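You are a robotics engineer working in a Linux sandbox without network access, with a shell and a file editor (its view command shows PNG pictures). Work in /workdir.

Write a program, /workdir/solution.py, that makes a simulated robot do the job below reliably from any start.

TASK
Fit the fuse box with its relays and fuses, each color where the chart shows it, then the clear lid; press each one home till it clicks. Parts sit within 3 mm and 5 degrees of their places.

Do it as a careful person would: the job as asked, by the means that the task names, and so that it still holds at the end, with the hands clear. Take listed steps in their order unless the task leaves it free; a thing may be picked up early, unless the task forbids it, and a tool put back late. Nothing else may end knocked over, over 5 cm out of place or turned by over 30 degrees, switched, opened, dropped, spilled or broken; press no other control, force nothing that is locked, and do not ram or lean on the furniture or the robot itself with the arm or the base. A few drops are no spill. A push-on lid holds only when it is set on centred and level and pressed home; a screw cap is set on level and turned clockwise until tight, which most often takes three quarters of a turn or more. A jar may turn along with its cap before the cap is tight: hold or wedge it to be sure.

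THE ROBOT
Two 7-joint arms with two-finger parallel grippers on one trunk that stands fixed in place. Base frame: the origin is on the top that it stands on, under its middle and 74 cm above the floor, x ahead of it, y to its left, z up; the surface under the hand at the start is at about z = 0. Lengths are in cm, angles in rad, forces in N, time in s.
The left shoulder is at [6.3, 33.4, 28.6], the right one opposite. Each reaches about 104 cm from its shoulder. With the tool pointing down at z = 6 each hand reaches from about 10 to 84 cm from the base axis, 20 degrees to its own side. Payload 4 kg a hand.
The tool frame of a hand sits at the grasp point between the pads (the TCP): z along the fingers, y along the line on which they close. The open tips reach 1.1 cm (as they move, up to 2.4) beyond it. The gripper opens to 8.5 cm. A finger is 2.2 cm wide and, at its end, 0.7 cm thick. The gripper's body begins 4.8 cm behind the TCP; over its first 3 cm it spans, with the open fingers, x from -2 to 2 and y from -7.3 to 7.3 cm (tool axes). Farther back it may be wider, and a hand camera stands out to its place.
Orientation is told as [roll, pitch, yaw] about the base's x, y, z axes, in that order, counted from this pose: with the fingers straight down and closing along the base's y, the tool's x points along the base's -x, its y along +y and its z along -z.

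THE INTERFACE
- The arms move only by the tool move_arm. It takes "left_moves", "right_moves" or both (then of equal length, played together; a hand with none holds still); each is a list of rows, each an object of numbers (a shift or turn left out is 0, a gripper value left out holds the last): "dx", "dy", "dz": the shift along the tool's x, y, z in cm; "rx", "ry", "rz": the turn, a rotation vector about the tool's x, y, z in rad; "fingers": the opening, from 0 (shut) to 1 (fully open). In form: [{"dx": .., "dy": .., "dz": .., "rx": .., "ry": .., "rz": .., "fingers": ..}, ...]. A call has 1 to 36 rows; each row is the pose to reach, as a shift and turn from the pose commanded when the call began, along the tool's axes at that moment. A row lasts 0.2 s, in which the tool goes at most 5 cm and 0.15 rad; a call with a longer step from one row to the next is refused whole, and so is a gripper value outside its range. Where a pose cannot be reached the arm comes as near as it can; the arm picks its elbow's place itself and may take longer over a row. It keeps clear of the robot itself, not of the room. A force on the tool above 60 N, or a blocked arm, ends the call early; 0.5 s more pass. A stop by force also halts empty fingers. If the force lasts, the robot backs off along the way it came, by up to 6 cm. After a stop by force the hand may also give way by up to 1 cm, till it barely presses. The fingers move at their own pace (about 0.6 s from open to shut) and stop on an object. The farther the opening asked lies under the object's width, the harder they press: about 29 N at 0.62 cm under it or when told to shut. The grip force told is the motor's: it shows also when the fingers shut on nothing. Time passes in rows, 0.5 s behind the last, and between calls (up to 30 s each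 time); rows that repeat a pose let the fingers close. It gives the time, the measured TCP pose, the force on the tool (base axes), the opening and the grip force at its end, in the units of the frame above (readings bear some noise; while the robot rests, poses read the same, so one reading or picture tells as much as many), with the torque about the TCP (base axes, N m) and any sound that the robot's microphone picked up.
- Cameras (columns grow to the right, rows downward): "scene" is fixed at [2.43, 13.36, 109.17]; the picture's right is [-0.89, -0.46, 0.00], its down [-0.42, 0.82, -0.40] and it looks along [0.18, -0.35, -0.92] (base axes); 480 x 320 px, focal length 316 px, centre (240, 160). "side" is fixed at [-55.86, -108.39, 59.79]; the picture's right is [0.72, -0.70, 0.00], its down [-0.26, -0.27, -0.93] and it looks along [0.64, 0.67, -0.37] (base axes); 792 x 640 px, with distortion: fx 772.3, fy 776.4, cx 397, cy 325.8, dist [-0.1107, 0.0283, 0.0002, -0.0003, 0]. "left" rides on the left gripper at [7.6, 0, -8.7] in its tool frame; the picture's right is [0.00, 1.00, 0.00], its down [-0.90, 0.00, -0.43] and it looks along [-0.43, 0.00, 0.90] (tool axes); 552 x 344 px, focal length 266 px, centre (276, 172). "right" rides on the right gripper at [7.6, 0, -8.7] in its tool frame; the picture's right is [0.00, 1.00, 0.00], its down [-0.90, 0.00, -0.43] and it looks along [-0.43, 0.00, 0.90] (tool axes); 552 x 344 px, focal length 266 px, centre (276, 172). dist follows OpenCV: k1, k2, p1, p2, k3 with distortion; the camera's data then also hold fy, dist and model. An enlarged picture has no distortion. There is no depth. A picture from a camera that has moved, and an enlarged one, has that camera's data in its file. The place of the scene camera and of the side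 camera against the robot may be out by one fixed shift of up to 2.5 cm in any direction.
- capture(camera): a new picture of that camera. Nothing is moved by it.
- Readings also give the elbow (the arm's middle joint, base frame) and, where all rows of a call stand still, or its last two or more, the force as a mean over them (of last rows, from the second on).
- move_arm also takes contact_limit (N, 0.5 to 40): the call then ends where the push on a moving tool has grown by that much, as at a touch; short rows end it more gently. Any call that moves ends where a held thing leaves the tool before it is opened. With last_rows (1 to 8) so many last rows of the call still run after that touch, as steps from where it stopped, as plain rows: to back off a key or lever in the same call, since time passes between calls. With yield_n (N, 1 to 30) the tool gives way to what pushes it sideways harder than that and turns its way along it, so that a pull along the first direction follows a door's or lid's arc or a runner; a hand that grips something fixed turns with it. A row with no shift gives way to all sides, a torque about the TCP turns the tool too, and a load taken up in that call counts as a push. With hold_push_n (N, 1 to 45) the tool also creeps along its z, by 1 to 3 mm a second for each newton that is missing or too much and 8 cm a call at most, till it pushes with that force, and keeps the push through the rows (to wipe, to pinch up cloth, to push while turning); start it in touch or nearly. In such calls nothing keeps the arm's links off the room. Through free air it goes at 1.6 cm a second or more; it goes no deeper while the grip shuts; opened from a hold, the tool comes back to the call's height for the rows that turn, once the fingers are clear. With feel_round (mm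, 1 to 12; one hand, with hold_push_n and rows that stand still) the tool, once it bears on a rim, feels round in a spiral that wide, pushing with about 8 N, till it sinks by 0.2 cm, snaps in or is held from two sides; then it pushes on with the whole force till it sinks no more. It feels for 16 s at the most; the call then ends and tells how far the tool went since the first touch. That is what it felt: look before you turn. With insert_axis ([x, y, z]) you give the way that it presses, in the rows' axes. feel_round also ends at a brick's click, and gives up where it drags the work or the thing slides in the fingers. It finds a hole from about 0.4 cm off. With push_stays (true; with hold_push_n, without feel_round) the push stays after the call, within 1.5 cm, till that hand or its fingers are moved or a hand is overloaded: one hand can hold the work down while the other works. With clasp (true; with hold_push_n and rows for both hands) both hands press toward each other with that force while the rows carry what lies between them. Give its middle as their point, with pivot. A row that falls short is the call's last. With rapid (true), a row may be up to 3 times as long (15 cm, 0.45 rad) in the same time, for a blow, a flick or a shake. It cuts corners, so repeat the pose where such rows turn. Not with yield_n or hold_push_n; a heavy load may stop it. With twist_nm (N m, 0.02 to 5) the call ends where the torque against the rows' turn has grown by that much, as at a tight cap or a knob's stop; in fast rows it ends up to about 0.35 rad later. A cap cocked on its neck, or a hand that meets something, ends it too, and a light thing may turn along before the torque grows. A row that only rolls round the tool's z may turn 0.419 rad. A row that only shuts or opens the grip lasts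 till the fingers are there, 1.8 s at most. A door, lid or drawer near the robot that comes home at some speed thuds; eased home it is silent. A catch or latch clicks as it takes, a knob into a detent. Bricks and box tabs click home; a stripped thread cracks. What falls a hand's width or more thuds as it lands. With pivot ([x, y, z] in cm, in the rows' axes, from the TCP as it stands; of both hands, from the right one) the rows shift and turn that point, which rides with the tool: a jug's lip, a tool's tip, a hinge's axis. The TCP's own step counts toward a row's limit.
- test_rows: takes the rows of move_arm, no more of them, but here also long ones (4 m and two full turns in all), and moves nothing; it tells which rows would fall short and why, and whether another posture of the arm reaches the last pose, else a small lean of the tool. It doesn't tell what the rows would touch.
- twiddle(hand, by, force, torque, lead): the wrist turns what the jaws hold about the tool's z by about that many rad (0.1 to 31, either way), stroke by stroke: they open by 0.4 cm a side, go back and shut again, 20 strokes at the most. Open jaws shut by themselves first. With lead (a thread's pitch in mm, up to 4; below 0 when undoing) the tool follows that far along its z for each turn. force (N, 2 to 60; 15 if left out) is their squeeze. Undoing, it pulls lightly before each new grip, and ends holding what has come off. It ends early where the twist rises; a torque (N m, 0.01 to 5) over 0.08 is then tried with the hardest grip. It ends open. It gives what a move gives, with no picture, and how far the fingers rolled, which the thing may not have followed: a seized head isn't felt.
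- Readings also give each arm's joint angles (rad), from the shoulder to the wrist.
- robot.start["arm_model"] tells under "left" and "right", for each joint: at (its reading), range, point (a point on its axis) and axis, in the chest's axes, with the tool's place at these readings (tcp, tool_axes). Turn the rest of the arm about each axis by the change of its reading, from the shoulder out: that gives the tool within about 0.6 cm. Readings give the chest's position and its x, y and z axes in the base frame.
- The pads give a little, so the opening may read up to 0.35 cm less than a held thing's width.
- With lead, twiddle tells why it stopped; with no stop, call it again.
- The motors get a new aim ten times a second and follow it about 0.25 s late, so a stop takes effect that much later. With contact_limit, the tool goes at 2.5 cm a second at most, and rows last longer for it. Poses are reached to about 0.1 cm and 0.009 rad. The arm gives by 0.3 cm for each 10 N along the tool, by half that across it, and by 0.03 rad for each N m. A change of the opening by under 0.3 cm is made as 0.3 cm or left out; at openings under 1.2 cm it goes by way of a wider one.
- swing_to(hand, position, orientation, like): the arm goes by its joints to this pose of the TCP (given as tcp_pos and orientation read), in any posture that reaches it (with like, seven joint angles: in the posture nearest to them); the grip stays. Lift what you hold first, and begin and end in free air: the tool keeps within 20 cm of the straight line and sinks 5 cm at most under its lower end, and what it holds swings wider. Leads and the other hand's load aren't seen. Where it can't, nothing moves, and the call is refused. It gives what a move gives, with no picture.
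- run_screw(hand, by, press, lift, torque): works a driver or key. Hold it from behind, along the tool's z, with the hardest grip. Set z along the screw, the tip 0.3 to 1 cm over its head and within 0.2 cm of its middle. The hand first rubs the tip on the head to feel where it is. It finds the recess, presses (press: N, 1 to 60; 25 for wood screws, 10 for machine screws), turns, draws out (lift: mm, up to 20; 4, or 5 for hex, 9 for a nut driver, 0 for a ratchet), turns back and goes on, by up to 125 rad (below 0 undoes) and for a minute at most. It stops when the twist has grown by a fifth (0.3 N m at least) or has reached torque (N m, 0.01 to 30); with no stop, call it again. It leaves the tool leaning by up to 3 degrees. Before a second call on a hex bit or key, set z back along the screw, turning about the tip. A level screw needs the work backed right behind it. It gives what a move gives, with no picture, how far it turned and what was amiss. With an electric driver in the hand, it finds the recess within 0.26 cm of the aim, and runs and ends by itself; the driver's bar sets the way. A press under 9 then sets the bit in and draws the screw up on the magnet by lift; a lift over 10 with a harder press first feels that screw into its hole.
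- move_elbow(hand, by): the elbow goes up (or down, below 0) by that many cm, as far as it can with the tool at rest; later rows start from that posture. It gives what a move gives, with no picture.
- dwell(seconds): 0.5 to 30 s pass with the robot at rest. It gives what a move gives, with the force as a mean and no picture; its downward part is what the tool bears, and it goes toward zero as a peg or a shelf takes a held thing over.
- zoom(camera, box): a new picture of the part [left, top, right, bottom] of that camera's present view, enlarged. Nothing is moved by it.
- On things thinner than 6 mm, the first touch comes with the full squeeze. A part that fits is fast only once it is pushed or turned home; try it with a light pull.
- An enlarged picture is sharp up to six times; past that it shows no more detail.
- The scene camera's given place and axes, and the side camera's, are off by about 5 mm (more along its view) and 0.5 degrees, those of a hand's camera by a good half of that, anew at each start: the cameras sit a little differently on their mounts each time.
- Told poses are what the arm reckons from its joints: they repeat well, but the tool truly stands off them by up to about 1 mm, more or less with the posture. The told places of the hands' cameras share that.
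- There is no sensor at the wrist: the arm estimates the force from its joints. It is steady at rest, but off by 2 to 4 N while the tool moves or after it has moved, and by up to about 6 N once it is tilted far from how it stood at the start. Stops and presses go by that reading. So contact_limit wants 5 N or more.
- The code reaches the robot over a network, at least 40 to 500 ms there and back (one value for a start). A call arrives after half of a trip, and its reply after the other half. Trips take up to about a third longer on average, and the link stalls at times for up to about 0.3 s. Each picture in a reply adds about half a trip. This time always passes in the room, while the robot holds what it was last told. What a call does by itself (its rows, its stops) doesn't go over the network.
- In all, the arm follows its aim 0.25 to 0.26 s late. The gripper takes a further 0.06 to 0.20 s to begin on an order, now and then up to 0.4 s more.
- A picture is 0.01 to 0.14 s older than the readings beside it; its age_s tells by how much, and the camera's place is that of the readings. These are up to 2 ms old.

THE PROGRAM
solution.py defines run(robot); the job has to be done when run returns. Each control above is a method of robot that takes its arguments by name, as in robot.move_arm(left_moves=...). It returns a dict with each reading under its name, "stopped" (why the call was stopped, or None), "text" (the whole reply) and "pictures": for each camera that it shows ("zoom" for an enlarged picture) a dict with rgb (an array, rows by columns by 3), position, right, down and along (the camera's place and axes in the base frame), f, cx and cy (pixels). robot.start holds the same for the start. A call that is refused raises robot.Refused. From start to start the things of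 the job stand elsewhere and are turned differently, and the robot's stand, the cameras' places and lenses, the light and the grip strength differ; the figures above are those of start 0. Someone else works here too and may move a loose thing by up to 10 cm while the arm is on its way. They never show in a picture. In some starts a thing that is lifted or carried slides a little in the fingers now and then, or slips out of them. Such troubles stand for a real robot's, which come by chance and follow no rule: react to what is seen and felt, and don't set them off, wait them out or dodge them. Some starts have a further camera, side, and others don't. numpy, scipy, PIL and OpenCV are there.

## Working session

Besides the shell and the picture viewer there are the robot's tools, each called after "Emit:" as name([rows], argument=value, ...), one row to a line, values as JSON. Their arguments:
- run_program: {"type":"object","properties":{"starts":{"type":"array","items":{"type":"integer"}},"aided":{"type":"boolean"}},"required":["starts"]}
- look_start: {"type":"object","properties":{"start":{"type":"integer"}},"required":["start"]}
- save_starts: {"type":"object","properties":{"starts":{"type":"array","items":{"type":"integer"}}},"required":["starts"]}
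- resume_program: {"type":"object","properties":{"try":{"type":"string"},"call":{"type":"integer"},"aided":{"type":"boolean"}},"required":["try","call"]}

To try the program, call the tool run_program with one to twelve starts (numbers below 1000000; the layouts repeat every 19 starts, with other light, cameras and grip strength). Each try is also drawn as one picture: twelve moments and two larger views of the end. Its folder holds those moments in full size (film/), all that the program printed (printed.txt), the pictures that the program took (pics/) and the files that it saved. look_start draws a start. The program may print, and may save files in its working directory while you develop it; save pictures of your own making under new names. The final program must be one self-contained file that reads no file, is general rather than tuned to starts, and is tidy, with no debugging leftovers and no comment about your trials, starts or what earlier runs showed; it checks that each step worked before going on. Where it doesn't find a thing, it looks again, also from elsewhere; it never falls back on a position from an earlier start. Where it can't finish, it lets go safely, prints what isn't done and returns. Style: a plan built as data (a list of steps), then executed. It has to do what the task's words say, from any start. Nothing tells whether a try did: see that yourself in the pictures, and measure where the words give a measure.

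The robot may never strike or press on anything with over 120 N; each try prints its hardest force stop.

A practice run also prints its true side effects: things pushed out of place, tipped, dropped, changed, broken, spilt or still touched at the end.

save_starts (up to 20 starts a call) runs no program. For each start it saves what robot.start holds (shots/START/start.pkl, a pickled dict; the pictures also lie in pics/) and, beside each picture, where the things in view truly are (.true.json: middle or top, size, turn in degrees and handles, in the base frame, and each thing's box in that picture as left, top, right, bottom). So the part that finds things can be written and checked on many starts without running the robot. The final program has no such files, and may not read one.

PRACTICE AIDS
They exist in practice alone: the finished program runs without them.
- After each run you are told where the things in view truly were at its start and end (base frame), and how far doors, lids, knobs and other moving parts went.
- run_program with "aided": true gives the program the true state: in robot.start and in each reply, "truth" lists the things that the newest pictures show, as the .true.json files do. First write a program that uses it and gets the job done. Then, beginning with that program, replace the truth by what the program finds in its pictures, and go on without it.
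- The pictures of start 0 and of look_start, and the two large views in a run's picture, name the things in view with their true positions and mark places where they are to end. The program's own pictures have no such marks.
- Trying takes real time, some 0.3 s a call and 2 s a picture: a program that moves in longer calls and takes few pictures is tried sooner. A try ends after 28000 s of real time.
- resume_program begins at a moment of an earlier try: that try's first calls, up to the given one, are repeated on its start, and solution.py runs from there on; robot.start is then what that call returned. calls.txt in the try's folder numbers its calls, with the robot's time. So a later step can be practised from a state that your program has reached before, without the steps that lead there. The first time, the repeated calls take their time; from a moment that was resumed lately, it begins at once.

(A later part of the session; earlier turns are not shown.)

```bash
cd /workdir && cat src/a_head.py src/b_arm.py
```

```text
"""Fit a fuse box with its relays and fuses as its chart shows, then close it with its lid.

The parts lie on their sides.  Each is taken with a slanted hand, stood upright on the
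bench, taken again from above, set into its socket and pressed home.  Lengths are in cm,
angles in rad, forces in N; a pose is a 4 x 4 matrix in the base frame.
"""
import heapq
import itertools
from collections import Counter, namedtuple
from contextlib import suppress
from dataclasses import dataclass, field
from functools import partial

import cv2
import numpy as np
from scipy.optimize import least_squares
from scipy.spatial.transform import Rotation

HANDS = ("left", "right")
UP = np.array([0.0, 0.0, 1.0])

# A part's frame lies in the middle of its body, x along its wide side, z toward its printed top.
# half: half sizes of the body; pins: their length below it; seat: height of the middle when home;
# grip: how far below its top the finger tips go; push: the force that takes it home.
# The lid's body is its handle, with the tray as pins.
Kind = namedtuple("Kind", "name half pins seat grip push")
DECK = 4.0
FUSE = Kind("fuse", (0.85, 0.7, 1.45), 0.0, DECK + 0.25, 1.25, 20)
RELAY = Kind("relay", (1.5, 1.2, 1.275), 1.05, DECK + 1.3, 1.8, 22)
LID = Kind("lid", (3.25, 0.68, 0.85), 4.1, DECK + 4.25, 1.35, 34)
LID_HALF = (10.8, 7.8)
KIND_OF = {"red": FUSE, "pink": FUSE, "yellow": FUSE, "green": FUSE, "blue": FUSE,
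           "orange": RELAY, "gray": RELAY, "white": RELAY, "black": LID}

# The box's frame lies on the bench under its middle, x along the rows, y toward the relays.
Socket = namedtuple("Socket", "kind x y")
SOCKETS = ([Socket(RELAY, 4.8 * i - 7.2, 4.7) for i in range(4)]
           + [Socket(FUSE, 3.6 * i - 7.2, y) for y in (0.0, -4.4) for i in range(5)])
LID_SOCKET = Socket(LID, 0.0, 0.0)
BOX_HALF = (10.6, 7.6)
OUTLINE = (3.24, 2.68)
LABEL_DROP = {RELAY: 2.0, FUSE: 1.45}
LABEL_HEIGHT = 0.63

# The chart's face, and the drawing of the box on it.
CHART_HALF = (21.0, 15.0)
CHART_ROWS = {4.7: 7.95, 0.0: 0.7, -4.4: -6.3}
CHART_SCALE = 1.8


class Trouble(Exception):
    """A step did not go as meant; the job looks again and goes on from what it then sees."""


# ---------------------------------------------------------------------------- poses

def pose(rotation=np.eye(3), position=(0.0, 0.0, 0.0)):
    result = np.eye(4)
    result[:3, :3], result[:3, 3] = rotation, position
    return result


def shift(x=0.0, y=0.0, z=0.0):
    return pose(position=(x, y, z))


def turn(axis, angle):
    i, j = {"x": (1, 2), "y": (2, 0), "z": (0, 1)}[axis]
    result = np.eye(4)
    result[i, i] = result[j, j] = np.cos(angle)
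    result[j, i], result[i, j] = np.sin(angle), -np.sin(angle)
    return result


def planar(x, y, yaw, z=0.0):
    return shift(x, y, z) @ turn("z", yaw)


def nudge(six):
    """The pose of a shift and a rotation vector."""
    return pose(Rotation.from_rotvec(six[3:]).as_matrix(), six[:3])


def difference(start, end):
    """The shift and rotation vector that lead from one pose to another, in the first one's axes."""
    step = np.linalg.inv(start) @ end
    return np.concatenate([step[:3, 3], Rotation.from_matrix(step[:3, :3]).as_rotvec()])


def carry(frame, points):
    return np.asarray(points, float) @ frame[:3, :3].T + frame[:3, 3]


def corners(half):
    return np.array(list(itertools.product((-1, 1), repeat=3))) * half


def heading(frame):
    return np.arctan2(frame[1, 0], frame[0, 0])


def apart(first, second):
    """The distance over the bench between two poses."""
    return np.linalg.norm(first[:2, 3] - second[:2, 3])


def wrap(angle):
    return (angle + np.pi) % (2 * np.pi) - np.pi


def unit(vectors):
    return vectors / np.linalg.norm(vectors, axis=-1, keepdims=True)


DOWN = turn("y", np.pi)
CHART_FACE = shift(0, -9.75, 0.6) @ turn("x", np.pi / 3) @ shift(y=CHART_HALF[1])
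# ---------------------------------------------------------------------------- arms and free space

PAD_HALF = 1.1
CAMERA = shift(7.65, 0, -8.67) @ turn("y", -0.4436) @ turn("z", np.pi / 2)


def finger_reach(opening):
    """How far the finger tips stand out beyond the TCP."""
    return np.interp(opening, (1.7, 3.0, 4.3, 6.5, 8.5), (2.38, 2.33, 2.17, 1.76, 1.07))


def hand_balls(opening):
    """Balls (x, y, z, radius) that cover wrist, cameras and gripper, in the tool frame."""
    tip, side = finger_reach(opening), opening / 2
    balls = [(0, 0, -26, 5.4), (0, 0, -21, 5.0), (0, 0, -16, 4.9), (0, 0, -11.5, 4.7),
             (0, 0, -7.5, 3.2), (8.4, 0, -10, 2.6), (5.5, 0, -11, 1.6), (-4.7, 0, -9.8, 2.8),
             (6, 0, -15.7, 2.8)]
    for sign in (-1, 1):
        balls += [(5.7, 3 * sign, -15.7, 2.8), (0, 4.2 * sign, -7, 2.6),
                  (0, (side / 2 + 3.4) * sign, tip / 2 - 5.4, 2.3),
                  (0, (side + 1.2) * sign, tip - 4.6, 1.6)]
        balls += [(x, (side + 0.37) * sign, tip - back, 0.42)
                  for x in (-0.7, 0.7) for back in (0.42, 1.4, 2.5)]
    return np.array(balls, float)


def finger_hulls(opening):
    """Corner points of the pads and the links behind them, as the hand camera has them in view."""
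    tip, side = finger_reach(opening), opening / 2
    pad = corners((1.2, 0.45, 2.0)) + (0, side + 0.4, tip - 1.9)
    link = np.vstack([corners((1.6, 1.3, 1.0)) + (0, side + 1.25, tip - 4.4),
                      corners((2.1, 2.0, 1.0)) + (0, side / 2 + 3.4, -5.5)])
    return [points * (1, sign, 1) for points in (pad, link) for sign in (-1, 1)]


def spin(axis, angles):
    """Rotation matrices about one axis."""
    skew = np.cross(np.eye(3), axis)
    angles = angles[:, None, None]
    return np.eye(3) + np.sin(angles) * skew + (1 - np.cos(angles)) * (skew @ skew)


class Arm:
    """The kinematics of one arm; every method works on a batch of postures or poses."""

    MARGIN = 0.1

    def __init__(self, model, chest):
        self.home = np.array(model["at"])
        self.low, self.high = np.array(model["range"]).T
        self.points = carry(chest, model["point"])
        self.axes = unit(np.array(model["axis"]) @ chest[:3, :3].T)
        axes = Rotation.from_matrix(np.array(model["tool_axes"]).T).as_matrix()
        self.tool = chest @ pose(axes, model["tcp"])
        tool, points, axes = (part[0] for part in self.forward(np.zeros(7)))
        self.signs = np.sign(axes.sum(1))
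        self.straight = tool[:3, :3]
        self.shoulder = np.append(points[0, :2], points[1, 2])
        self.lengths = np.diff([points[1, 2], points[3, 2], points[5, 2], tool[2, 3]])

    def forward(self, joints):
        """Tool poses, and the points and axes of the joints."""
        moved = np.atleast_2d(joints) - self.home
        frame = np.tile(np.eye(4), (len(moved), 1, 1))
        points, axes = np.empty((2, len(moved), 7, 3))
        for j in range(7):
            rotation = frame[:, :3, :3]
            points[:, j] = rotation @ self.points[j] + frame[:, :3, 3]
            axes[:, j] = rotation @ self.axes[j]
            frame[:, :3, :3] = rotation @ spin(self.axes[j], moved[:, j])
            frame[:, :3, 3] = points[:, j] - frame[:, :3, :3] @ self.points[j]
        return frame @ self.tool, points, axes

    def follow(self, targets, joints, rounds=5):
        """The postures nearest the given ones that reach the targets, and whether they do."""
        joints = np.array(np.atleast_2d(joints))
        for _ in range(rounds):
            tool, points, axes = self.forward(joints)
            slip = targets[..., :3, :3] @ tool[:, :3, :3].transpose(0, 2, 1)
            miss = np.hstack([(targets[..., :3, 3] - tool[:, :3, 3]) / 30,
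                              Rotation.from_matrix(slip).as_rotvec()])
            lever = np.cross(axes, tool[:, None, :3, 3] - points) / 30
            slope = np.concatenate([lever, axes], 2)
            damped = slope.transpose(0, 2, 1) @ slope + 2e-4 * np.eye(6)
            step = (slope @ np.linalg.solve(damped, miss[..., None]))[..., 0]
            joints += step / np.maximum(1, np.abs(step).max(1, keepdims=True) / 0.4)
        inside = ((joints > self.low + self.MARGIN) & (joints < self.high - self.MARGIN)).all(1)
        return joints, inside & (joints[:, 3] > 0.25) & (np.linalg.norm(miss, axis=1) < 2e-3)

    def postures(self, targets, swivels=(0.0, -0.45, 0.45, -0.9, 0.9)):
        """Postures that reach the targets: the target's index, the joints, and how strained."""
        upper, fore, hand = self.lengths
        span = targets[:, :3, 3] - hand * targets[:, :3, 2] - self.shoulder
        length = np.linalg.norm(span, axis=1)
        near = np.flatnonzero((length < upper + fore - 0.5) & (length > 25))
        index, swivel = np.repeat(near, len(swivels)), np.tile(swivels, len(near))
        if not len(index):
            return index, np.empty((0, 7)), swivel
        span, length = span[index], length[index, None]
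        side = unit(np.cross(UP, span))
        lifted = (np.cos(swivel)[:, None] * np.cross(unit(span), side)
                  + np.sin(swivel)[:, None] * side)
        along = (upper ** 2 + length ** 2 - fore ** 2) / (2 * length)
        elbow = along * unit(span) + np.sqrt(upper ** 2 - along ** 2) * lifted
        ahead = np.where((elbow[:, :2] * span[:, :2]).sum(1) < 0, -1, 1)
        angles, rotation = [], np.eye(3)
        for link, sign in ((elbow, ahead), (span - elbow, 1), (targets[index, :3, 2], 1)):
            x, y, z = (unit(link)[:, None] @ rotation)[:, 0].T
            angles += [np.arctan2(sign * y, sign * x), sign * np.arccos(np.clip(z, -1, 1))]
            rotation = rotation @ spin(UP, angles[-2]) @ spin((0, 1, 0), angles[-1])
        rest = rotation.transpose(0, 2, 1) @ targets[index, :3, :3] @ self.straight.T
        angles.append(np.arctan2(rest[:, 1, 0], rest[:, 0, 0]))
        joints = np.stack(angles, 1) * self.signs
        likely = ((joints > self.low) & (joints < self.high)).all(1)
        index, swivel, joints = index[likely], swivel[likely], joints[likely]
        if not len(index):
            return index, joints, swivel
        joints, reached = self.follow(targets[index], joints)
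        room = np.minimum(joints - self.low, self.high - joints)
        x, y, _ = self.forward(joints)[1][:, 3].T
        by_mast = np.maximum(0, 16 - x) * np.clip((26 - y * np.sign(self.shoulder[1])) / 10, 0, 1)
        strain = 2 * swivel ** 2 + 4 * np.maximum(0, 0.45 - room).sum(1) + 0.3 * by_mast
        return index[reached], joints[reached], strain[reached]

    def rods(self, joints):
        """Column, upper arm, forearm, hand and camera as (start, end, radius)."""
        tool, points, _ = (part[0] for part in self.forward(joints))
        return [(self.shoulder * (1, 1, 0), self.shoulder, 5.2), (points[1], points[3], 6.5),
                (points[3], points[5], 6.0), (points[5], carry(tool, (0, 0, -4)), 7.0),
                (carry(tool, (5, 0, -16)), carry(tool, (7, 0, -10)), 5.0)]

    def balls(self, joints, tool_balls):
        """Centres and radii of balls that cover the links (the first nine) and the hand."""
        tool, points, _ = self.forward(joints)
        share = np.array([0.3, 0.55, 0.8, 1.0, 0.2, 0.4, 0.6, 0.8, 1.0])[:, None]
        start, end = points[:, [1] * 4 + [3] * 5], points[:, [3] * 4 + [5] * 5]
        hand = tool_balls[:, :3] @ tool[:, :3, :3].transpose(0, 2, 1) + tool[:, None, :3, 3]
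        radii = np.append([7, 7, 7.5, 8.5, 7, 6.5, 6.5, 6.5, 7], tool_balls[:, 3])
        return np.concatenate([start + share * (end - start), hand], 1), radii


def block_distance(points, block):
    frame, half = block
    beyond = np.abs((points - frame[:3, 3]) @ frame[:3, :3]) - half
    return np.linalg.norm(np.maximum(beyond, 0), axis=-1) + np.minimum(beyond.max(-1), 0)


def rod_distance(points, start, end, radius):
    line = end - start
    share = np.clip(((points - start) * line).sum(-1) / (line * line).sum(-1), 0, 1)
    return np.linalg.norm(points - start - share[..., None] * line, axis=-1) - radius


# What stands fixed on the robot's own footing: the camera mast and the arms' sockets.
MAST_RODS = [(np.array([0, 0, -1.0]), np.array([0, 0, 2.0]), 5.2),
             (np.array([0, 0, 2.0]), np.array([0, 0, 7.0]), 4.0),
             (np.array([0, 0, 11.0]), np.array([-22, 0, 91.0]), 2.6)]
MAST_BLOCKS = [(shift(-2.2, 0, 10), (9.6, 2.8, 1.4)), (shift(-8.4, 0, 10.5), (3.4, 3.4, 2.0))]


class Space:
    """The free space of one arm with its opening and load, while all else stands still."""

    def __init__(self, arm, rods, blocks, low_blocks, tool_balls):
        self.arm, self.rods, self.blocks, self.low_blocks = arm, rods, blocks, low_blocks
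        self.tool_balls = tool_balls

    def gaps(self, centres, radii, links=0):
        """How far balls are from all else; the first few are the links, which pass over low blocks."""
        gap = centres[..., 2] - radii + np.where(radii < 1, 0.4, -0.2)
        for rod in self.rods:
            gap = np.minimum(gap, rod_distance(centres, *rod) - radii)
        for first, blocks in ((0, self.blocks), (links, self.low_blocks)):
            for frame, half in blocks:
                extent = np.abs(frame[:3, :3]) @ half + 4
                near = (np.abs(centres - frame[:3, 3]) < extent + radii[:, None]).all(-1)
                near[:, :first] = False
                distance = block_distance(centres[near], (frame, half)) - radii[near.nonzero()[1]]
                gap[near] = np.minimum(gap[near], distance)
        return gap

    def room_for_hand(self, tools):
        centres = self.tool_balls[:, :3] @ tools[:, :3, :3].transpose(0, 2, 1) + tools[:, None, :3, 3]
        return self.gaps(centres, self.tool_balls[:, 3]).min(1)

    def clearance(self, joints):
        """The least distance between the arm and anything else, up to 4 cm, for each posture."""
        centres, radii = self.arm.balls(joints, self.tool_balls)
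        gap = self.gaps(centres, radii, 8)
        shoulder = self.arm.shoulder
        column = rod_distance(centres[:, 8:], shoulder * (1, 1, 0), shoulder, 5.4)
        upper = rod_distance(centres[:, 8:], shoulder, centres[:, 3:4], 5.6)
        gap[:, 8:] = np.minimum(gap[:, 8:], np.minimum(column, upper) - radii[8:])
        return np.minimum(gap.min(1), 4)

    def stroke(self, joints, path):
        """Follow straight lines through the poses of path (batch, stop): joints, least clearance."""
        worst = self.clearance(joints)
        for target in path.transpose(1, 0, 2, 3):
            joints, reached = self.arm.follow(target, joints, 4)
            worst = np.minimum(worst, np.where(reached, self.clearance(joints), -np.inf))
        return joints, worst

    def route(self, start, goal, familiar, rng):
        """Postures between which the joints can move straight from start to goal, or None.

        It tries the way above the ends first, then familiar postures, then random ones.
        """
        ends = np.array([start, goal])
        slack = np.maximum(0, 2.0 - self.clearance(ends)) + 0.05

        def free(i, j):
            count = int(np.abs(nodes[i] - nodes[j]) @ (40, 40, 30, 30, 18, 18, 7)) + 3
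            line = np.linspace(nodes[i], nodes[j], count)
            away = np.abs(line[:, None] - ends).max(2)
            needed = 2.0 - (slack * np.clip(1.5 - 3 * away, 0, 1)).max(1)
            return (self.clearance(line) >= needed).all()

        nodes, tools = ends, self.arm.forward(ends)[0]
        for rise in (5, 12, 22, 32):
            raised, reached = self.arm.follow(shift(z=rise) @ tools, ends, 8)
            nodes = np.vstack([nodes, raised[reached]])
        known = {}
        for count in (0, 20, 70):
            mix = rng.random((count, 1))
            extra = start + mix * (goal - start) + rng.normal(0, 0.4, (count, 7))
            extra[:, 1] -= 0.25
            extra = np.clip(extra, self.arm.low + 0.15, self.arm.high - 0.15)
            if count:
                nodes, familiar = np.vstack([nodes, familiar, extra[self.clearance(extra) > 2.5]]), np.empty((0, 7))
            queue, done = [(0.0, 0.0, [0])], set()
            while queue:
                _, cost, way = heapq.heappop(queue)
                last, edge = way[-1], tuple(way[-2:])
                if last in done:
                    continue
                if len(way) > 1:
                    if edge not in known:
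                        known[edge] = free(*edge)
                    if not known[edge]:
                        continue
                if last == 1:
                    return nodes[way[1:]]
                done.add(last)
                for n in set(range(len(nodes))) - done:
                    further = cost + 0.3 + np.linalg.norm(nodes[n] - nodes[last])
                    guess = further + np.linalg.norm(nodes[n] - goal)
                    heapq.heappush(queue, (guess, further, way + [n]))
        return None
```

```bash
cd /workdir && cat src/c_see.py src/c_tparts.py
```

```text
# ---------------------------------------------------------------------------- pictures

# Tints are (log red/green, log blue/green) against the bench, which is each picture's gray card.
WOOD = np.array([0.11, -0.22])
VIVID = 0.42
HUES = {"red": -4, "pink": 23, "blue": 146, "green": -145, "yellow": -83, "orange": -54}


class Picture:
    """One picture, with its camera's corrected pose and its colours against the bench."""

    def __init__(self, shot, fix, bench=None):
        self.rgb = np.ascontiguousarray(shot["rgb"], np.uint8)
        axes = np.array([shot["right"], shot["down"], shot["along"]]).T
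        self.told = pose(Rotation.from_matrix(axes).as_matrix(), shot["position"])
        self.frame = self.told @ fix
        self.focal, self.centre = shot["f"], np.array([shot["cx"], shot["cy"]]) - 0.5
        self.shape = self.rgb.shape[:2]
        self.hidden = np.zeros(self.shape, bool)
        logs = np.log(cv2.GaussianBlur(self.rgb.astype(np.float32), (0, 0), 0.8) + 1)
        tint = np.dstack([logs[..., 0] - logs[..., 1], logs[..., 2] - logs[..., 1]])
        self.bench = bench or (WOOD, np.log(130))
        before_robot = self.cover(spread(35, 30, 5) + (40, 0, 0))
        usable = (logs[..., 1] > 4.1) & (before_robot | (before_robot.mean() < 0.12))
        for width in (0.16, 0.09, 0.06):
            woody = usable & (np.linalg.norm(tint - self.bench[0], axis=2) < width)
            if woody.mean() > 0.03:
                self.bench = np.median(tint[woody], 0), np.median(logs[..., 1][woody])
        self.tint, self.light = tint - self.bench[0], logs[..., 1] - self.bench[1]
        clipped = logs[..., 0] > np.log(248)
        self.tint[clipped, 0] = np.maximum(self.tint[clipped, 0], 0)
        self.off_wood = np.linalg.norm(self.tint, axis=2)
        self.vivid = np.linalg.norm(self.tint + WOOD, axis=2)
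        self.hue = np.degrees(np.arctan2(self.tint[..., 1] + WOOD[1], self.tint[..., 0] + WOOD[0]))
        self.wood = (self.off_wood < 0.11) & (self.light > -1.0)
        self.plain = (self.tint @ unit(-WOOD) > 0.11 + 0.04 * clipped) & (self.vivid < 0.25)

    def hued(self, low, high, least=VIVID):
        """The vivid pixels with a hue between two angles (degrees)."""
        return (self.vivid > least) & ((self.hue - low) % 360 < high - low)

    def project(self, points):
        """Pixels of points; those behind the camera land far outside."""
        local = (np.asarray(points, float) - self.frame[:3, 3]) @ self.frame[:3, :3]
        return self.centre + self.focal * local[..., :2] / np.maximum(local[..., 2:], 1e-3)

    def scale(self, point):
        """Pixels for each cm at a point."""
        return self.focal / max((point - self.frame[:3, 3]) @ self.frame[:3, 2], 1e-3)

    def onto(self, pixels, height, frame=None):
        """Where the sight lines of pixels meet a level plane."""
        frame = self.frame if frame is None else frame
        flat = (np.asarray(pixels, float) - self.centre) / self.focal
        sight = flat @ frame[:3, :2].T + frame[:3, 2]
        return frame[:3, 3] + sight * (height - frame[2, 3]) / np.minimum(sight[..., 2:], -1e-3)

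    def sample(self, image, points):
        """The values of an image at points; zero outside the picture."""
        column, row = np.moveaxis(np.rint(np.clip(self.project(points), -9, 9999)).astype(int), -1, 0)
        inside = (column >= 0) & (column < self.shape[1]) & (row >= 0) & (row < self.shape[0])
        return image[row * inside, column * inside] * inside

    def flatten(self, image, plane, half, scale):
        """An image as seen square on to a plane, with the plane's y along the rows."""
        x, y = np.meshgrid(*(np.arange(-round(h * scale), round(h * scale) + 1) / scale for h in half))
        pixels = self.project(carry(plane, np.dstack([x, y, 0 * x]))).astype(np.float32)
        return cv2.remap(image, pixels[..., 0], pixels[..., 1], cv2.INTER_LINEAR)

    def cover(self, points):
        """The pixels that the convex hull of points covers."""
        mask = np.zeros(self.shape, np.uint8)
        ahead = (points - self.frame[:3, 3]) @ self.frame[:3, 2] > 0.5
        if ahead.sum() > 2:
            pixels = np.clip(self.project(points[ahead]), -9999, 9999)
            cv2.fillConvexPoly(mask, cv2.convexHull(np.rint(pixels).astype(np.int32)), 1)
        return mask > 0

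    def cover_blocks(self, blocks, margin=0.0):
        mask = np.zeros(self.shape, bool)
        for frame, half in blocks:
            mask |= self.cover(carry(frame, corners(np.add(half, margin))))
        return mask

    def cover_rods(self, rods):
        mask = np.zeros(self.shape, np.uint8)
        for start, end, radius in rods:
            for point in np.linspace(start, end, int(np.linalg.norm(end - start) / radius * 2) + 2):
                size = radius * self.scale(point)
                if size < self.focal:
                    pixel = np.clip(self.project(point), -9999, 9999)
                    cv2.circle(mask, tuple(int(v) for v in pixel), int(size), 1, -1)
        return mask > 0


def spread(half_x, half_y, step, z=0.0):
    """Points over a rectangle."""
    x, y = np.meshgrid(*(np.linspace(-h, h, round(2 * h / step) + 1) for h in (half_x, half_y)))
    return np.column_stack([x.ravel(), y.ravel(), np.full(x.size, z)])


def rim(half_x, half_y, step, z=0.0):
    """Points round a rectangle."""
    points = spread(half_x, half_y, step, z)
    return points[(np.abs(points[:, :2]) > np.array([half_x, half_y]) - 1e-6).any(1)]


def search(picture, model, middle, reach, swing):
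    """Slide a model, a list of (points, mask they should lie on), over the bench near a pose.

    Gives the best pose and its score: 1 if all fits, 0 if nothing is seen.
    """
    votes = [np.where(picture.hidden, 0, np.where(mask, 1.0, -1.0)) for _, mask in model]
    best, step, yaw_step = (*middle[:2, 3], heading(middle)), min(1.6, reach / 3), min(0.1, swing / 2)
    while True:
        blur = np.clip(0.35 * step * picture.scale(np.array([*best[:2], 0])), 0.7, 6)
        maps = [cv2.GaussianBlur(image, (0, 0), blur) for image in votes]
        places = spread(reach, reach, step) + (*best[:2], 0)
        yaws = best[2] + np.linspace(-swing, swing, round(2 * swing / yaw_step) + 1)
        scores = np.array([np.mean([picture.sample(image, places[:, None] + carry(turn("z", yaw), points)).mean(1)
                                    for (points, _), image in zip(model, maps)], 0) for yaw in yaws])
        i, j = np.unravel_index(scores.argmax(), scores.shape)
        best = (*places[j, :2], yaws[i])
        if step < 0.2:
            return planar(*best), scores[i, j]
        reach, swing, step, yaw_step = 2 * step, 2 * yaw_step, step / 2, yaw_step / 2


def find_box(picture, middle, reach):
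    """The box as a dark slab on wood; which long side is its front stays open."""
    dark = (picture.light < -0.4) & (picture.vivid < 0.2)
    plain = picture.vivid < 0.15
    model = [(rim(BOX_HALF[0] - 0.8, BOX_HALF[1] - 0.6, 2.5, DECK), dark),
             (spread(7, 4.5, 3.5, DECK), plain | dark),
             (rim(BOX_HALF[0] + 1, BOX_HALF[1] + 1, 2.5, DECK), ~dark),
             (rim(BOX_HALF[0] + 4.5, BOX_HALF[1] + 4.5, 4, DECK), picture.wood)]
    return search(picture, model, middle, reach, np.pi / 2)


def chart_field(socket):
    """Points in a socket's coloured field on the chart, in the chart's frame."""
    half = (2.5, 1.75) if socket.kind is RELAY else (1.95, 1.45)
    return carry(CHART_FACE @ shift(socket.x * CHART_SCALE, CHART_ROWS[socket.y]), rim(*half, 0.9))


def find_chart(picture, middle, reach, swing):
    """The chart as vivid fields on a dark panel within a pale margin."""
    dark = (picture.light < -0.4) & (picture.vivid < 0.35)
    pale = (picture.light > -0.35) & (picture.vivid < 0.33)
    fields = np.vstack([chart_field(s)[::4] for s in SOCKETS if s.kind is FUSE])
    gaps = [(x, y, 0) for x in (-17.8, -16.5, -9.75, -3.25, 3.25, 9.75, 16.5, 17.8) for y in (-6.3, 0.7)]
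    gaps += [(x, y, 0) for x in (-17.8, -8.6, 0, 8.6, 17.8) for y in (8, 10.5)]
    margin = np.vstack([rim(20, 11.9, 4) + (0, 0.1, 0), spread(18, 0, 4) + (0, -14, 0)])
    model = [(fields, picture.vivid > 0.35), (carry(CHART_FACE, gaps), dark),
             (carry(CHART_FACE, margin), pale)]
    return search(picture, model, middle, reach, swing)


def hue_name(hue):
    return min(HUES, key=lambda name: abs(wrap(np.radians(hue - HUES[name]))))


def read_chart(picture, chart):
    """The colour that the chart shows for each socket; None where a field is not in view."""
    def median(image, points):
        return np.median(picture.sample(image, carry(chart, points)))

    margin = carry(CHART_FACE, rim(20, 14, 1))
    margin = margin[picture.sample(~picture.hidden & (picture.vivid < 0.33), carry(chart, margin))]
    colours = []
    for socket in SOCKETS:
        field = chart_field(socket)
        field = field[picture.sample(~picture.hidden, carry(chart, field))]
        if len(field) < 8 or len(margin) < 20:
            colours.append(None)
            continue
        tint = [median(picture.tint[..., i], field) - median(picture.tint[..., i], margin) for i in (0, 1)]
        light = median(picture.light, field) - median(picture.light, margin)
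        if np.hypot(*tint) > 0.25:
            colour = hue_name(np.degrees(np.arctan2(tint[1], tint[0])))
        else:
            colour = "white" if light > -0.22 else "gray" if light > -0.85 else None
        colours.append(colour if KIND_OF.get(colour) is socket.kind else None)
    return colours


# The white print on the deck: a word under each socket and a frame round each relay's.
MARKS = np.array([(s.x - 0.02, s.y - LABEL_DROP[s.kind]) for s in SOCKETS]
                 + [(s.x, s.y) for s in SOCKETS if s.kind is RELAY])


def find_marks(picture, box, slack):
    """The marks seen within slack of their places: index in MARKS -> (pixel, width)."""
    scale, half, deck = 50, np.array(BOX_HALF), box @ shift(z=DECK)
    flat = picture.flatten(picture.rgb.min(2).astype(np.float32), deck, half, scale)
    hidden = picture.flatten(np.float32(~picture.hidden), deck, half, scale) < 1
    ground = cv2.morphologyEx(flat, cv2.MORPH_OPEN, np.ones((55, 25)))
    ink = flat - ground
    white = (ink > 0.5 * cv2.dilate(ink, np.ones((21, 31)))) & (ink > 0.45 * ground + 12)
    joined = cv2.morphologyEx(np.uint8(white & ~hidden), cv2.MORPH_CLOSE, np.ones((1, 17)))
    marks = {}
    for left, top, width, height, _ in cv2.connectedComponentsWithStats(joined)[2][1:]:
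        size = np.array([width, height]) / scale
        middle = (np.array([left, top]) - 0.5) / scale + size / 2 - half
        index = int(np.linalg.norm(MARKS - middle, axis=1).argmin())
        if index < len(SOCKETS):
            fits = abs(size[1] - LABEL_HEIGHT - 0.04) < 0.09 + slack / 6 and 1.4 < size[0] < 3.15
        else:
            fits = (np.abs(size - OUTLINE - 0.15) < 0.12 + slack / 6).all()
        if fits and np.linalg.norm(MARKS[index] - middle) < slack:
            marks[index] = picture.project(carry(deck, (*middle, 0))), size[0]
    return marks


def fit_box(views, box, fix, box_doubt, camera_doubt):
    """The box's pose and the camera's fix that best explain (picture, marks) views.

    The doubts tell how far each may be off now.  Gives both, and the miss of each mark.
    """
    doubt = np.array([box_doubt] * 2 + [box_doubt / 15] + [camera_doubt] * 3 + [min(camera_doubt / 100, 0.005)] * 3)

    def unpack(values):
        return box @ planar(*(values * doubt)[:3]), fix @ nudge((values * doubt)[3:])

    def misses(values):
        new_box, new_fix = unpack(values)
        return np.vstack([picture.onto([pixel for pixel, _ in marks.values()], DECK, picture.told @ new_fix)[:, :2]
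                          - carry(new_box, np.pad(MARKS[list(marks)], ((0, 0), (0, 1))))[:, :2]
                          for picture, marks in views if marks])

    values = np.zeros(9)
    for loss in ("linear", "soft_l1", "cauchy"):
        values = least_squares(lambda v: np.append(misses(v) / 0.04, v / 2), values, loss=loss).x
    return (*unpack(values), np.linalg.norm(misses(values), axis=1))
# ---------------------------------------------------------------------------- parts in pictures

ON_WIDE_SIDE = turn("x", np.pi / 2)
ON_NARROW_SIDE = turn("x", np.pi / 2) @ turn("z", np.pi / 2)
ON_HEAD = turn("x", np.pi)
PINS = np.array([(x, y, -RELAY.half[2] - RELAY.pins / 2) for x in (-0.85, 0.85) for y in (-0.65, 0.65)])
PIN_HALF = (0.32, 0.04, RELAY.pins / 2)
ROUNDING = 0.02
HUE_RANGES = {"red": (-25, 50), "blue": (110, 175), "green": (-175, -120), "yellow": (-100, -73), "orange": (-71, -30)}
PALEST = {"red": 0.32, "blue": 0.2, "green": 0.25}
BRASS = (-82, -59)


def resting(kind, attitude):
    """The pose of a thing that rests at the origin in an attitude."""
    extent = np.abs(attitude[2, :3]) @ kind.half
    return shift(z=extent + kind.pins * (attitude[2, 2] > 0.9)) @ attitude


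def grow(mask, pixels):
    """A mask widened, or narrowed if pixels is below zero."""
    size = 2 * max(1, int(round(abs(pixels)))) + 1
    change = cv2.dilate if pixels > 0 else cv2.erode
    return change(np.uint8(mask), cv2.getStructuringElement(cv2.MORPH_ELLIPSE, (size, size))) > 0


def family(colour):
    """Red and pink, and gray and white, are found alike and told apart afterwards."""
    return {"pink": "red", "white": "gray"}.get(colour, colour)


def colour_mask(picture, colour, glare=False):
    """The pixels that look like a thing of a colour's family; with glare, the paler ones as well."""
    colour = family(colour)
    if colour in HUE_RANGES:
        return picture.hued(*HUE_RANGES[colour], PALEST.get(colour, VIVID) if glare else VIVID) & ~picture.hidden
    return picture.plain & ((picture.light < -0.6) == (colour == "black")) & ~picture.hidden


def shade(picture, colour, face, around):
    """Which of two like colours the pixels of an upward face have."""
    if family(colour) == "red":
        return "pink" if np.percentile(picture.hue[face], 60) > 11 else "red"
    if family(colour) == "gray":
        ground = picture.light[around & picture.wood & ~picture.hidden]
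        light = np.percentile(picture.light[face], 60) - (np.percentile(ground, 75) if len(ground) else 0)
        return "white" if light > 0.12 else "gray"
    return colour


def face_colour(picture, colour, frame):
    """The colour of a resting thing's upward face; None if it is not of the colour's family."""
    half = np.array(KIND_OF[colour].half)
    tops = carry(frame, corners(half))
    face = picture.cover(tops[tops[:, 2] > frame[2, 3]])
    scale, whole = picture.scale(frame[:3, 3]), picture.cover(tops)
    face = grow(face, -0.15 * scale) & ~picture.hidden
    own = face & colour_mask(picture, colour, True)
    if own.sum() <= 0.4 * face.sum():
        return None
    return shade(picture, colour, own, grow(whole, 1.2 * scale) & ~whole)


# A blob: its colour, where it lies and points, whether it is seen well enough to go by, and on plain wood.
Sighting = namedtuple("Sighting", "colour point yaw sound alone")


def sightings(picture, covered, deck):
    """The blobs with the colour and size of a part or the lid's handle.

    covered marks the pixels to pass over, deck those that show the box's deck.
    """
    border = grow(np.pad(np.zeros(picture.shape), 1, constant_values=1), 2)[1:-1, 1:-1]
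    found, cut = [], border | grow(picture.hidden | covered, 2)
    for colour in (*HUE_RANGES, "gray", "black"):
        mask = grow(grow(colour_mask(picture, colour) & ~covered, -1), 1)
        depth = cv2.distanceTransform(np.uint8(mask), cv2.DIST_L2, 5)
        count, labels, stats, middles = cv2.connectedComponentsWithStats(np.uint8(mask))
        kind = KIND_OF[colour]
        least, thinnest, thickest = {FUSE: (1.2, 0.35, 1.6), RELAY: (3.5, 0.8, 2.3), LID: (4.5, 0.45, 1.2)}[kind]
        for i in range(1, count):
            on_deck = deck[int(middles[i, 1]), int(middles[i, 0])]
            height = DECK * on_deck + (kind.pins + 1.4 if kind is LID else 1.2 * kind.half[1])
            place = picture.onto(middles[i], height)
            scale = picture.scale(place)
            if not least < stats[i, cv2.CC_STAT_AREA] / scale ** 2 < 22 or np.linalg.norm(place) > 115:
                continue
            blob = labels == i
            thickness = depth[blob].max() / scale
            if not thinnest < thickness < thickest or (on_deck and scale < 5):
                continue
            whole, inside = not cut[blob].any(), not border[blob].any()
            blob &= grow(depth > 0.6 * thickness * scale, 0.8 * thickness * scale)
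            around = grow(blob, 1.4 * scale) & ~grow(blob, 0.8 * scale)
            points = picture.onto(np.argwhere(blob)[:, ::-1], height)
            sizes, axes = np.linalg.eigh(np.cov(points[:, :2].T))
            length, woody = np.sqrt(12 * sizes[1]), (picture.off_wood[around] < 0.16).mean()
            if kind is LID:
                fits = 5.4 < length < 7.8 and not cut[blob].any() and woody > 0.7
            else:
                fits = length < 5.5 and mask[around].mean() < 0.25 and (on_deck or woody > 0.3)
            if fits:
                found.append(Sighting(shade(picture, colour, blob, around), points.mean(0), np.arctan2(axes[1, 1], axes[0, 1]),
                                      whole or kind is LID or (inside and colour != "gray"), whole and woody > 0.85))
    return found


class Edges:
    """The edges in a picture, to which the edges of a block are fitted."""

    MIDDLES = np.array([p for p in itertools.product((-1, 0, 1), repeat=3) if np.count_nonzero(p) == 2])
    ENDS = MIDDLES[:, None] + np.array([[-1], [1]]) * (MIDDLES == 0)[:, None]

    def __init__(self, picture, point):
        self.picture, self.scale = picture, picture.scale(point)
        values = np.dstack([picture.light, 2 * picture.tint]).astype(np.float32)
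        values = cv2.GaussianBlur(values, (0, 0), 0.015 * self.scale)
        slopes = (np.gradient(values, axis=1) + 1j * np.gradient(values, axis=0)) * self.scale
        doubled = (slopes ** 2).sum(2)
        size = int(0.06 * self.scale) * 2 + 3
        doubled /= cv2.dilate(np.abs(doubled), np.ones((size, size))) + 0.6 ** 2
        doubled[grow(picture.hidden, 0.05 * self.scale)] = 0
        self.sharp, self.blurred = np.dstack([doubled.real, doubled.imag]).astype(np.float32), {}

    def score(self, frames, half, blur):
        """For each pose of a block, the share of its visible edges that lie on the picture's."""
        if blur not in self.blurred:
            self.blurred[blur] = cv2.GaussianBlur(self.sharp, (0, 0), blur * self.scale) * np.hypot(1, blur / 0.03)
        rotations, positions = frames[:, :3, :3], frames[:, None, :3, 3]
        eye = (self.picture.frame[:3, 3] - positions) @ rotations
        visible = (eye * self.MIDDLES > half).any(2)
        ends = (self.ENDS * np.subtract(half, ROUNDING)).reshape(-1, 3) @ rotations.transpose(0, 2, 1) + positions
        ends = self.picture.project(ends).reshape(-1, 2, 2).astype(np.float32)
        line = ends[:, 1] - ends[:, 0]
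        pixels = ends[:, :1] + np.linspace(0.1, 0.9, 10, dtype=np.float32)[:, None] * line[:, None]
        seen = cv2.remap(self.blurred[blur], pixels.reshape(len(frames), -1, 2), None, cv2.INTER_LINEAR)
        seen = seen.reshape(-1, 10, 2).mean(1) @ (1, 1j)
        line = line @ (1, 1j)
        along = -(seen * np.exp(-2j * np.angle(line))).real.reshape(visible.shape)
        lengths = np.abs(line).reshape(visible.shape) * visible
        return (along * lengths).sum(1) / lengths.sum(1)

    def best(self, frames, half, blur):
        scores = self.score(frames, half, blur)
        return frames[scores.argmax()], scores.max()

    def refine(self, frame, half, axes):
        """Shift a block across the third of some axes and turn it about that one till it fits best."""
        for step in (0.12, 0.06, 0.03, 0.012):
            moves = np.linalg.inv(axes) @ pose(position=frame[:3, 3])
            centre = axes @ pose(position=moves[:3, 3])
            steps = np.arange(-3, 4) * step
            frames = centre @ planar_grid(steps, steps / max(half)) @ np.linalg.inv(centre) @ frame
            frame, score = self.best(frames, half, max(step / 2, 0.02))
        return frame, score


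def planar_grid(offsets, yaws):
    """Poses for all offsets along x and y with all yaws."""
    x, y, yaw = (values.ravel() for values in np.meshgrid(offsets, offsets, yaws))
    frames = np.tile(np.eye(4), (len(x), 1, 1))
    frames[:, :3, :3], frames[:, 0, 3], frames[:, 1, 3] = spin(UP, yaw), x, y
    return frames


def blob_middle(picture, colour, point, reach):
    """The middle pixel of the blob of a colour that is nearest a point, if one is within reach."""
    scale = picture.scale(point)
    mask = grow(colour_mask(picture, colour, True), -0.15 * scale)
    _, _, stats, middles = cv2.connectedComponentsWithStats(np.uint8(mask))
    middles = middles[1:][stats[1:, cv2.CC_STAT_AREA] > 0.6 * scale ** 2]
    gaps = np.linalg.norm(middles - picture.project(point), axis=1) / scale
    return middles[gaps.argmin()] if (gaps < reach).any() else None


def pin_evidence(picture, frame):
    """How well a relay's pins explain the brass round it, from 0 to 1."""
    body = picture.cover_blocks([(frame, RELAY.half)], 0.08)
    pins = picture.cover_blocks([(frame @ shift(*pin), PIN_HALF) for pin in PINS], 0.03)
    near = picture.cover_blocks([(frame, RELAY.half)], RELAY.pins + 0.2) & ~picture.hidden
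    brass = picture.hued(*BRASS) & near
    scale = picture.scale(frame[:3, 3])
    brass = grow(grow(brass, -0.06 * scale), 0.06 * scale)
    wrong = (brass & ~pins & ~body).sum() + (pins & ~body & near & ~brass).sum()
    return 1 - wrong / (wrong + (brass & pins).sum() + 0.4 * scale ** 2)


def printed(picture, frame, end):
    """Whether one end (1 or -1) of a fuse bears its number; None if that end is not in view."""
    face = frame @ shift(z=end * FUSE.half[2])
    facing = end * unit(picture.frame[:3, 3] - face[:3, 3]) @ face[:3, 2]
    points = carry(face, spread(0.55, 0.38, 0.03))
    if facing < 0.3 or not picture.sample(~picture.hidden, points).all():
        return None
    brightness = picture.sample(cv2.GaussianBlur(np.log(picture.rgb.sum(2) + 9.0), (0, 0), 0.8), points)
    slopes = np.column_stack([points - points.mean(0), np.ones(len(points))])
    return bool((brightness - slopes @ np.linalg.lstsq(slopes, brightness, rcond=1e-6)[0]).std() > 0.07)


def measure(picture, colour, point, ground):
    """The pose of a thing that rests near a point, how well it fits, and whether its top end is certain."""
    kind, middle = KIND_OF[colour], blob_middle(picture, colour, point, 2.5)
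    if middle is None:
        middle = picture.project(point + 0.4 * UP)
    edges = Edges(picture, point)
    grid = planar_grid(np.linspace(-0.8, 0.8, 9), np.linspace(0, np.pi, 32 if kind is LID else 24, endpoint=False))
    attitudes = [(np.eye(4), 0.0), (ON_WIDE_SIDE, 0.0), (ON_NARROW_SIDE, 0.03), (ON_HEAD, 0.03)]
    choices = []
    for attitude, doubt in attitudes[:{LID: 1, FUSE: 3, RELAY: 4}[kind]]:
        rest = shift(z=ground) @ resting(kind, attitude)
        frames = shift(*picture.onto(middle, rest[2, 3] + 0.4)[:2]) @ grid @ rest
        scores = edges.score(frames, kind.half, 0.12)
        for _ in range(3):
            start = frames[scores.argmax()]
            scores[np.abs(frames[:, :2] - start[:2]).max((1, 2)) < 0.45] = -1
            frame, fit = edges.refine(start, kind.half, np.eye(4))
            for twin in (frame, pose(turn("z", np.pi)[:3, :3] @ frame[:3, :3], frame[:3, 3])):
                pins = 0.4 * pin_evidence(picture, twin) if kind is RELAY else 0
                choices.append((fit - doubt + pins, fit, twin))
    best, fit, frame = max(choices, key=lambda choice: choice[0])
    if kind is FUSE:
        top, bottom = printed(picture, frame, 1), printed(picture, frame, -1)
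        if top is False or bottom:
            frame = frame @ turn("y", np.pi)
        return frame, fit, top is not None or bottom is not None
    rivals = [score for score, _, other in choices if other[:3, 2] @ frame[:3, 2] < 0.8]
    return frame, fit, max(rivals, default=-1) < best - 0.08
```

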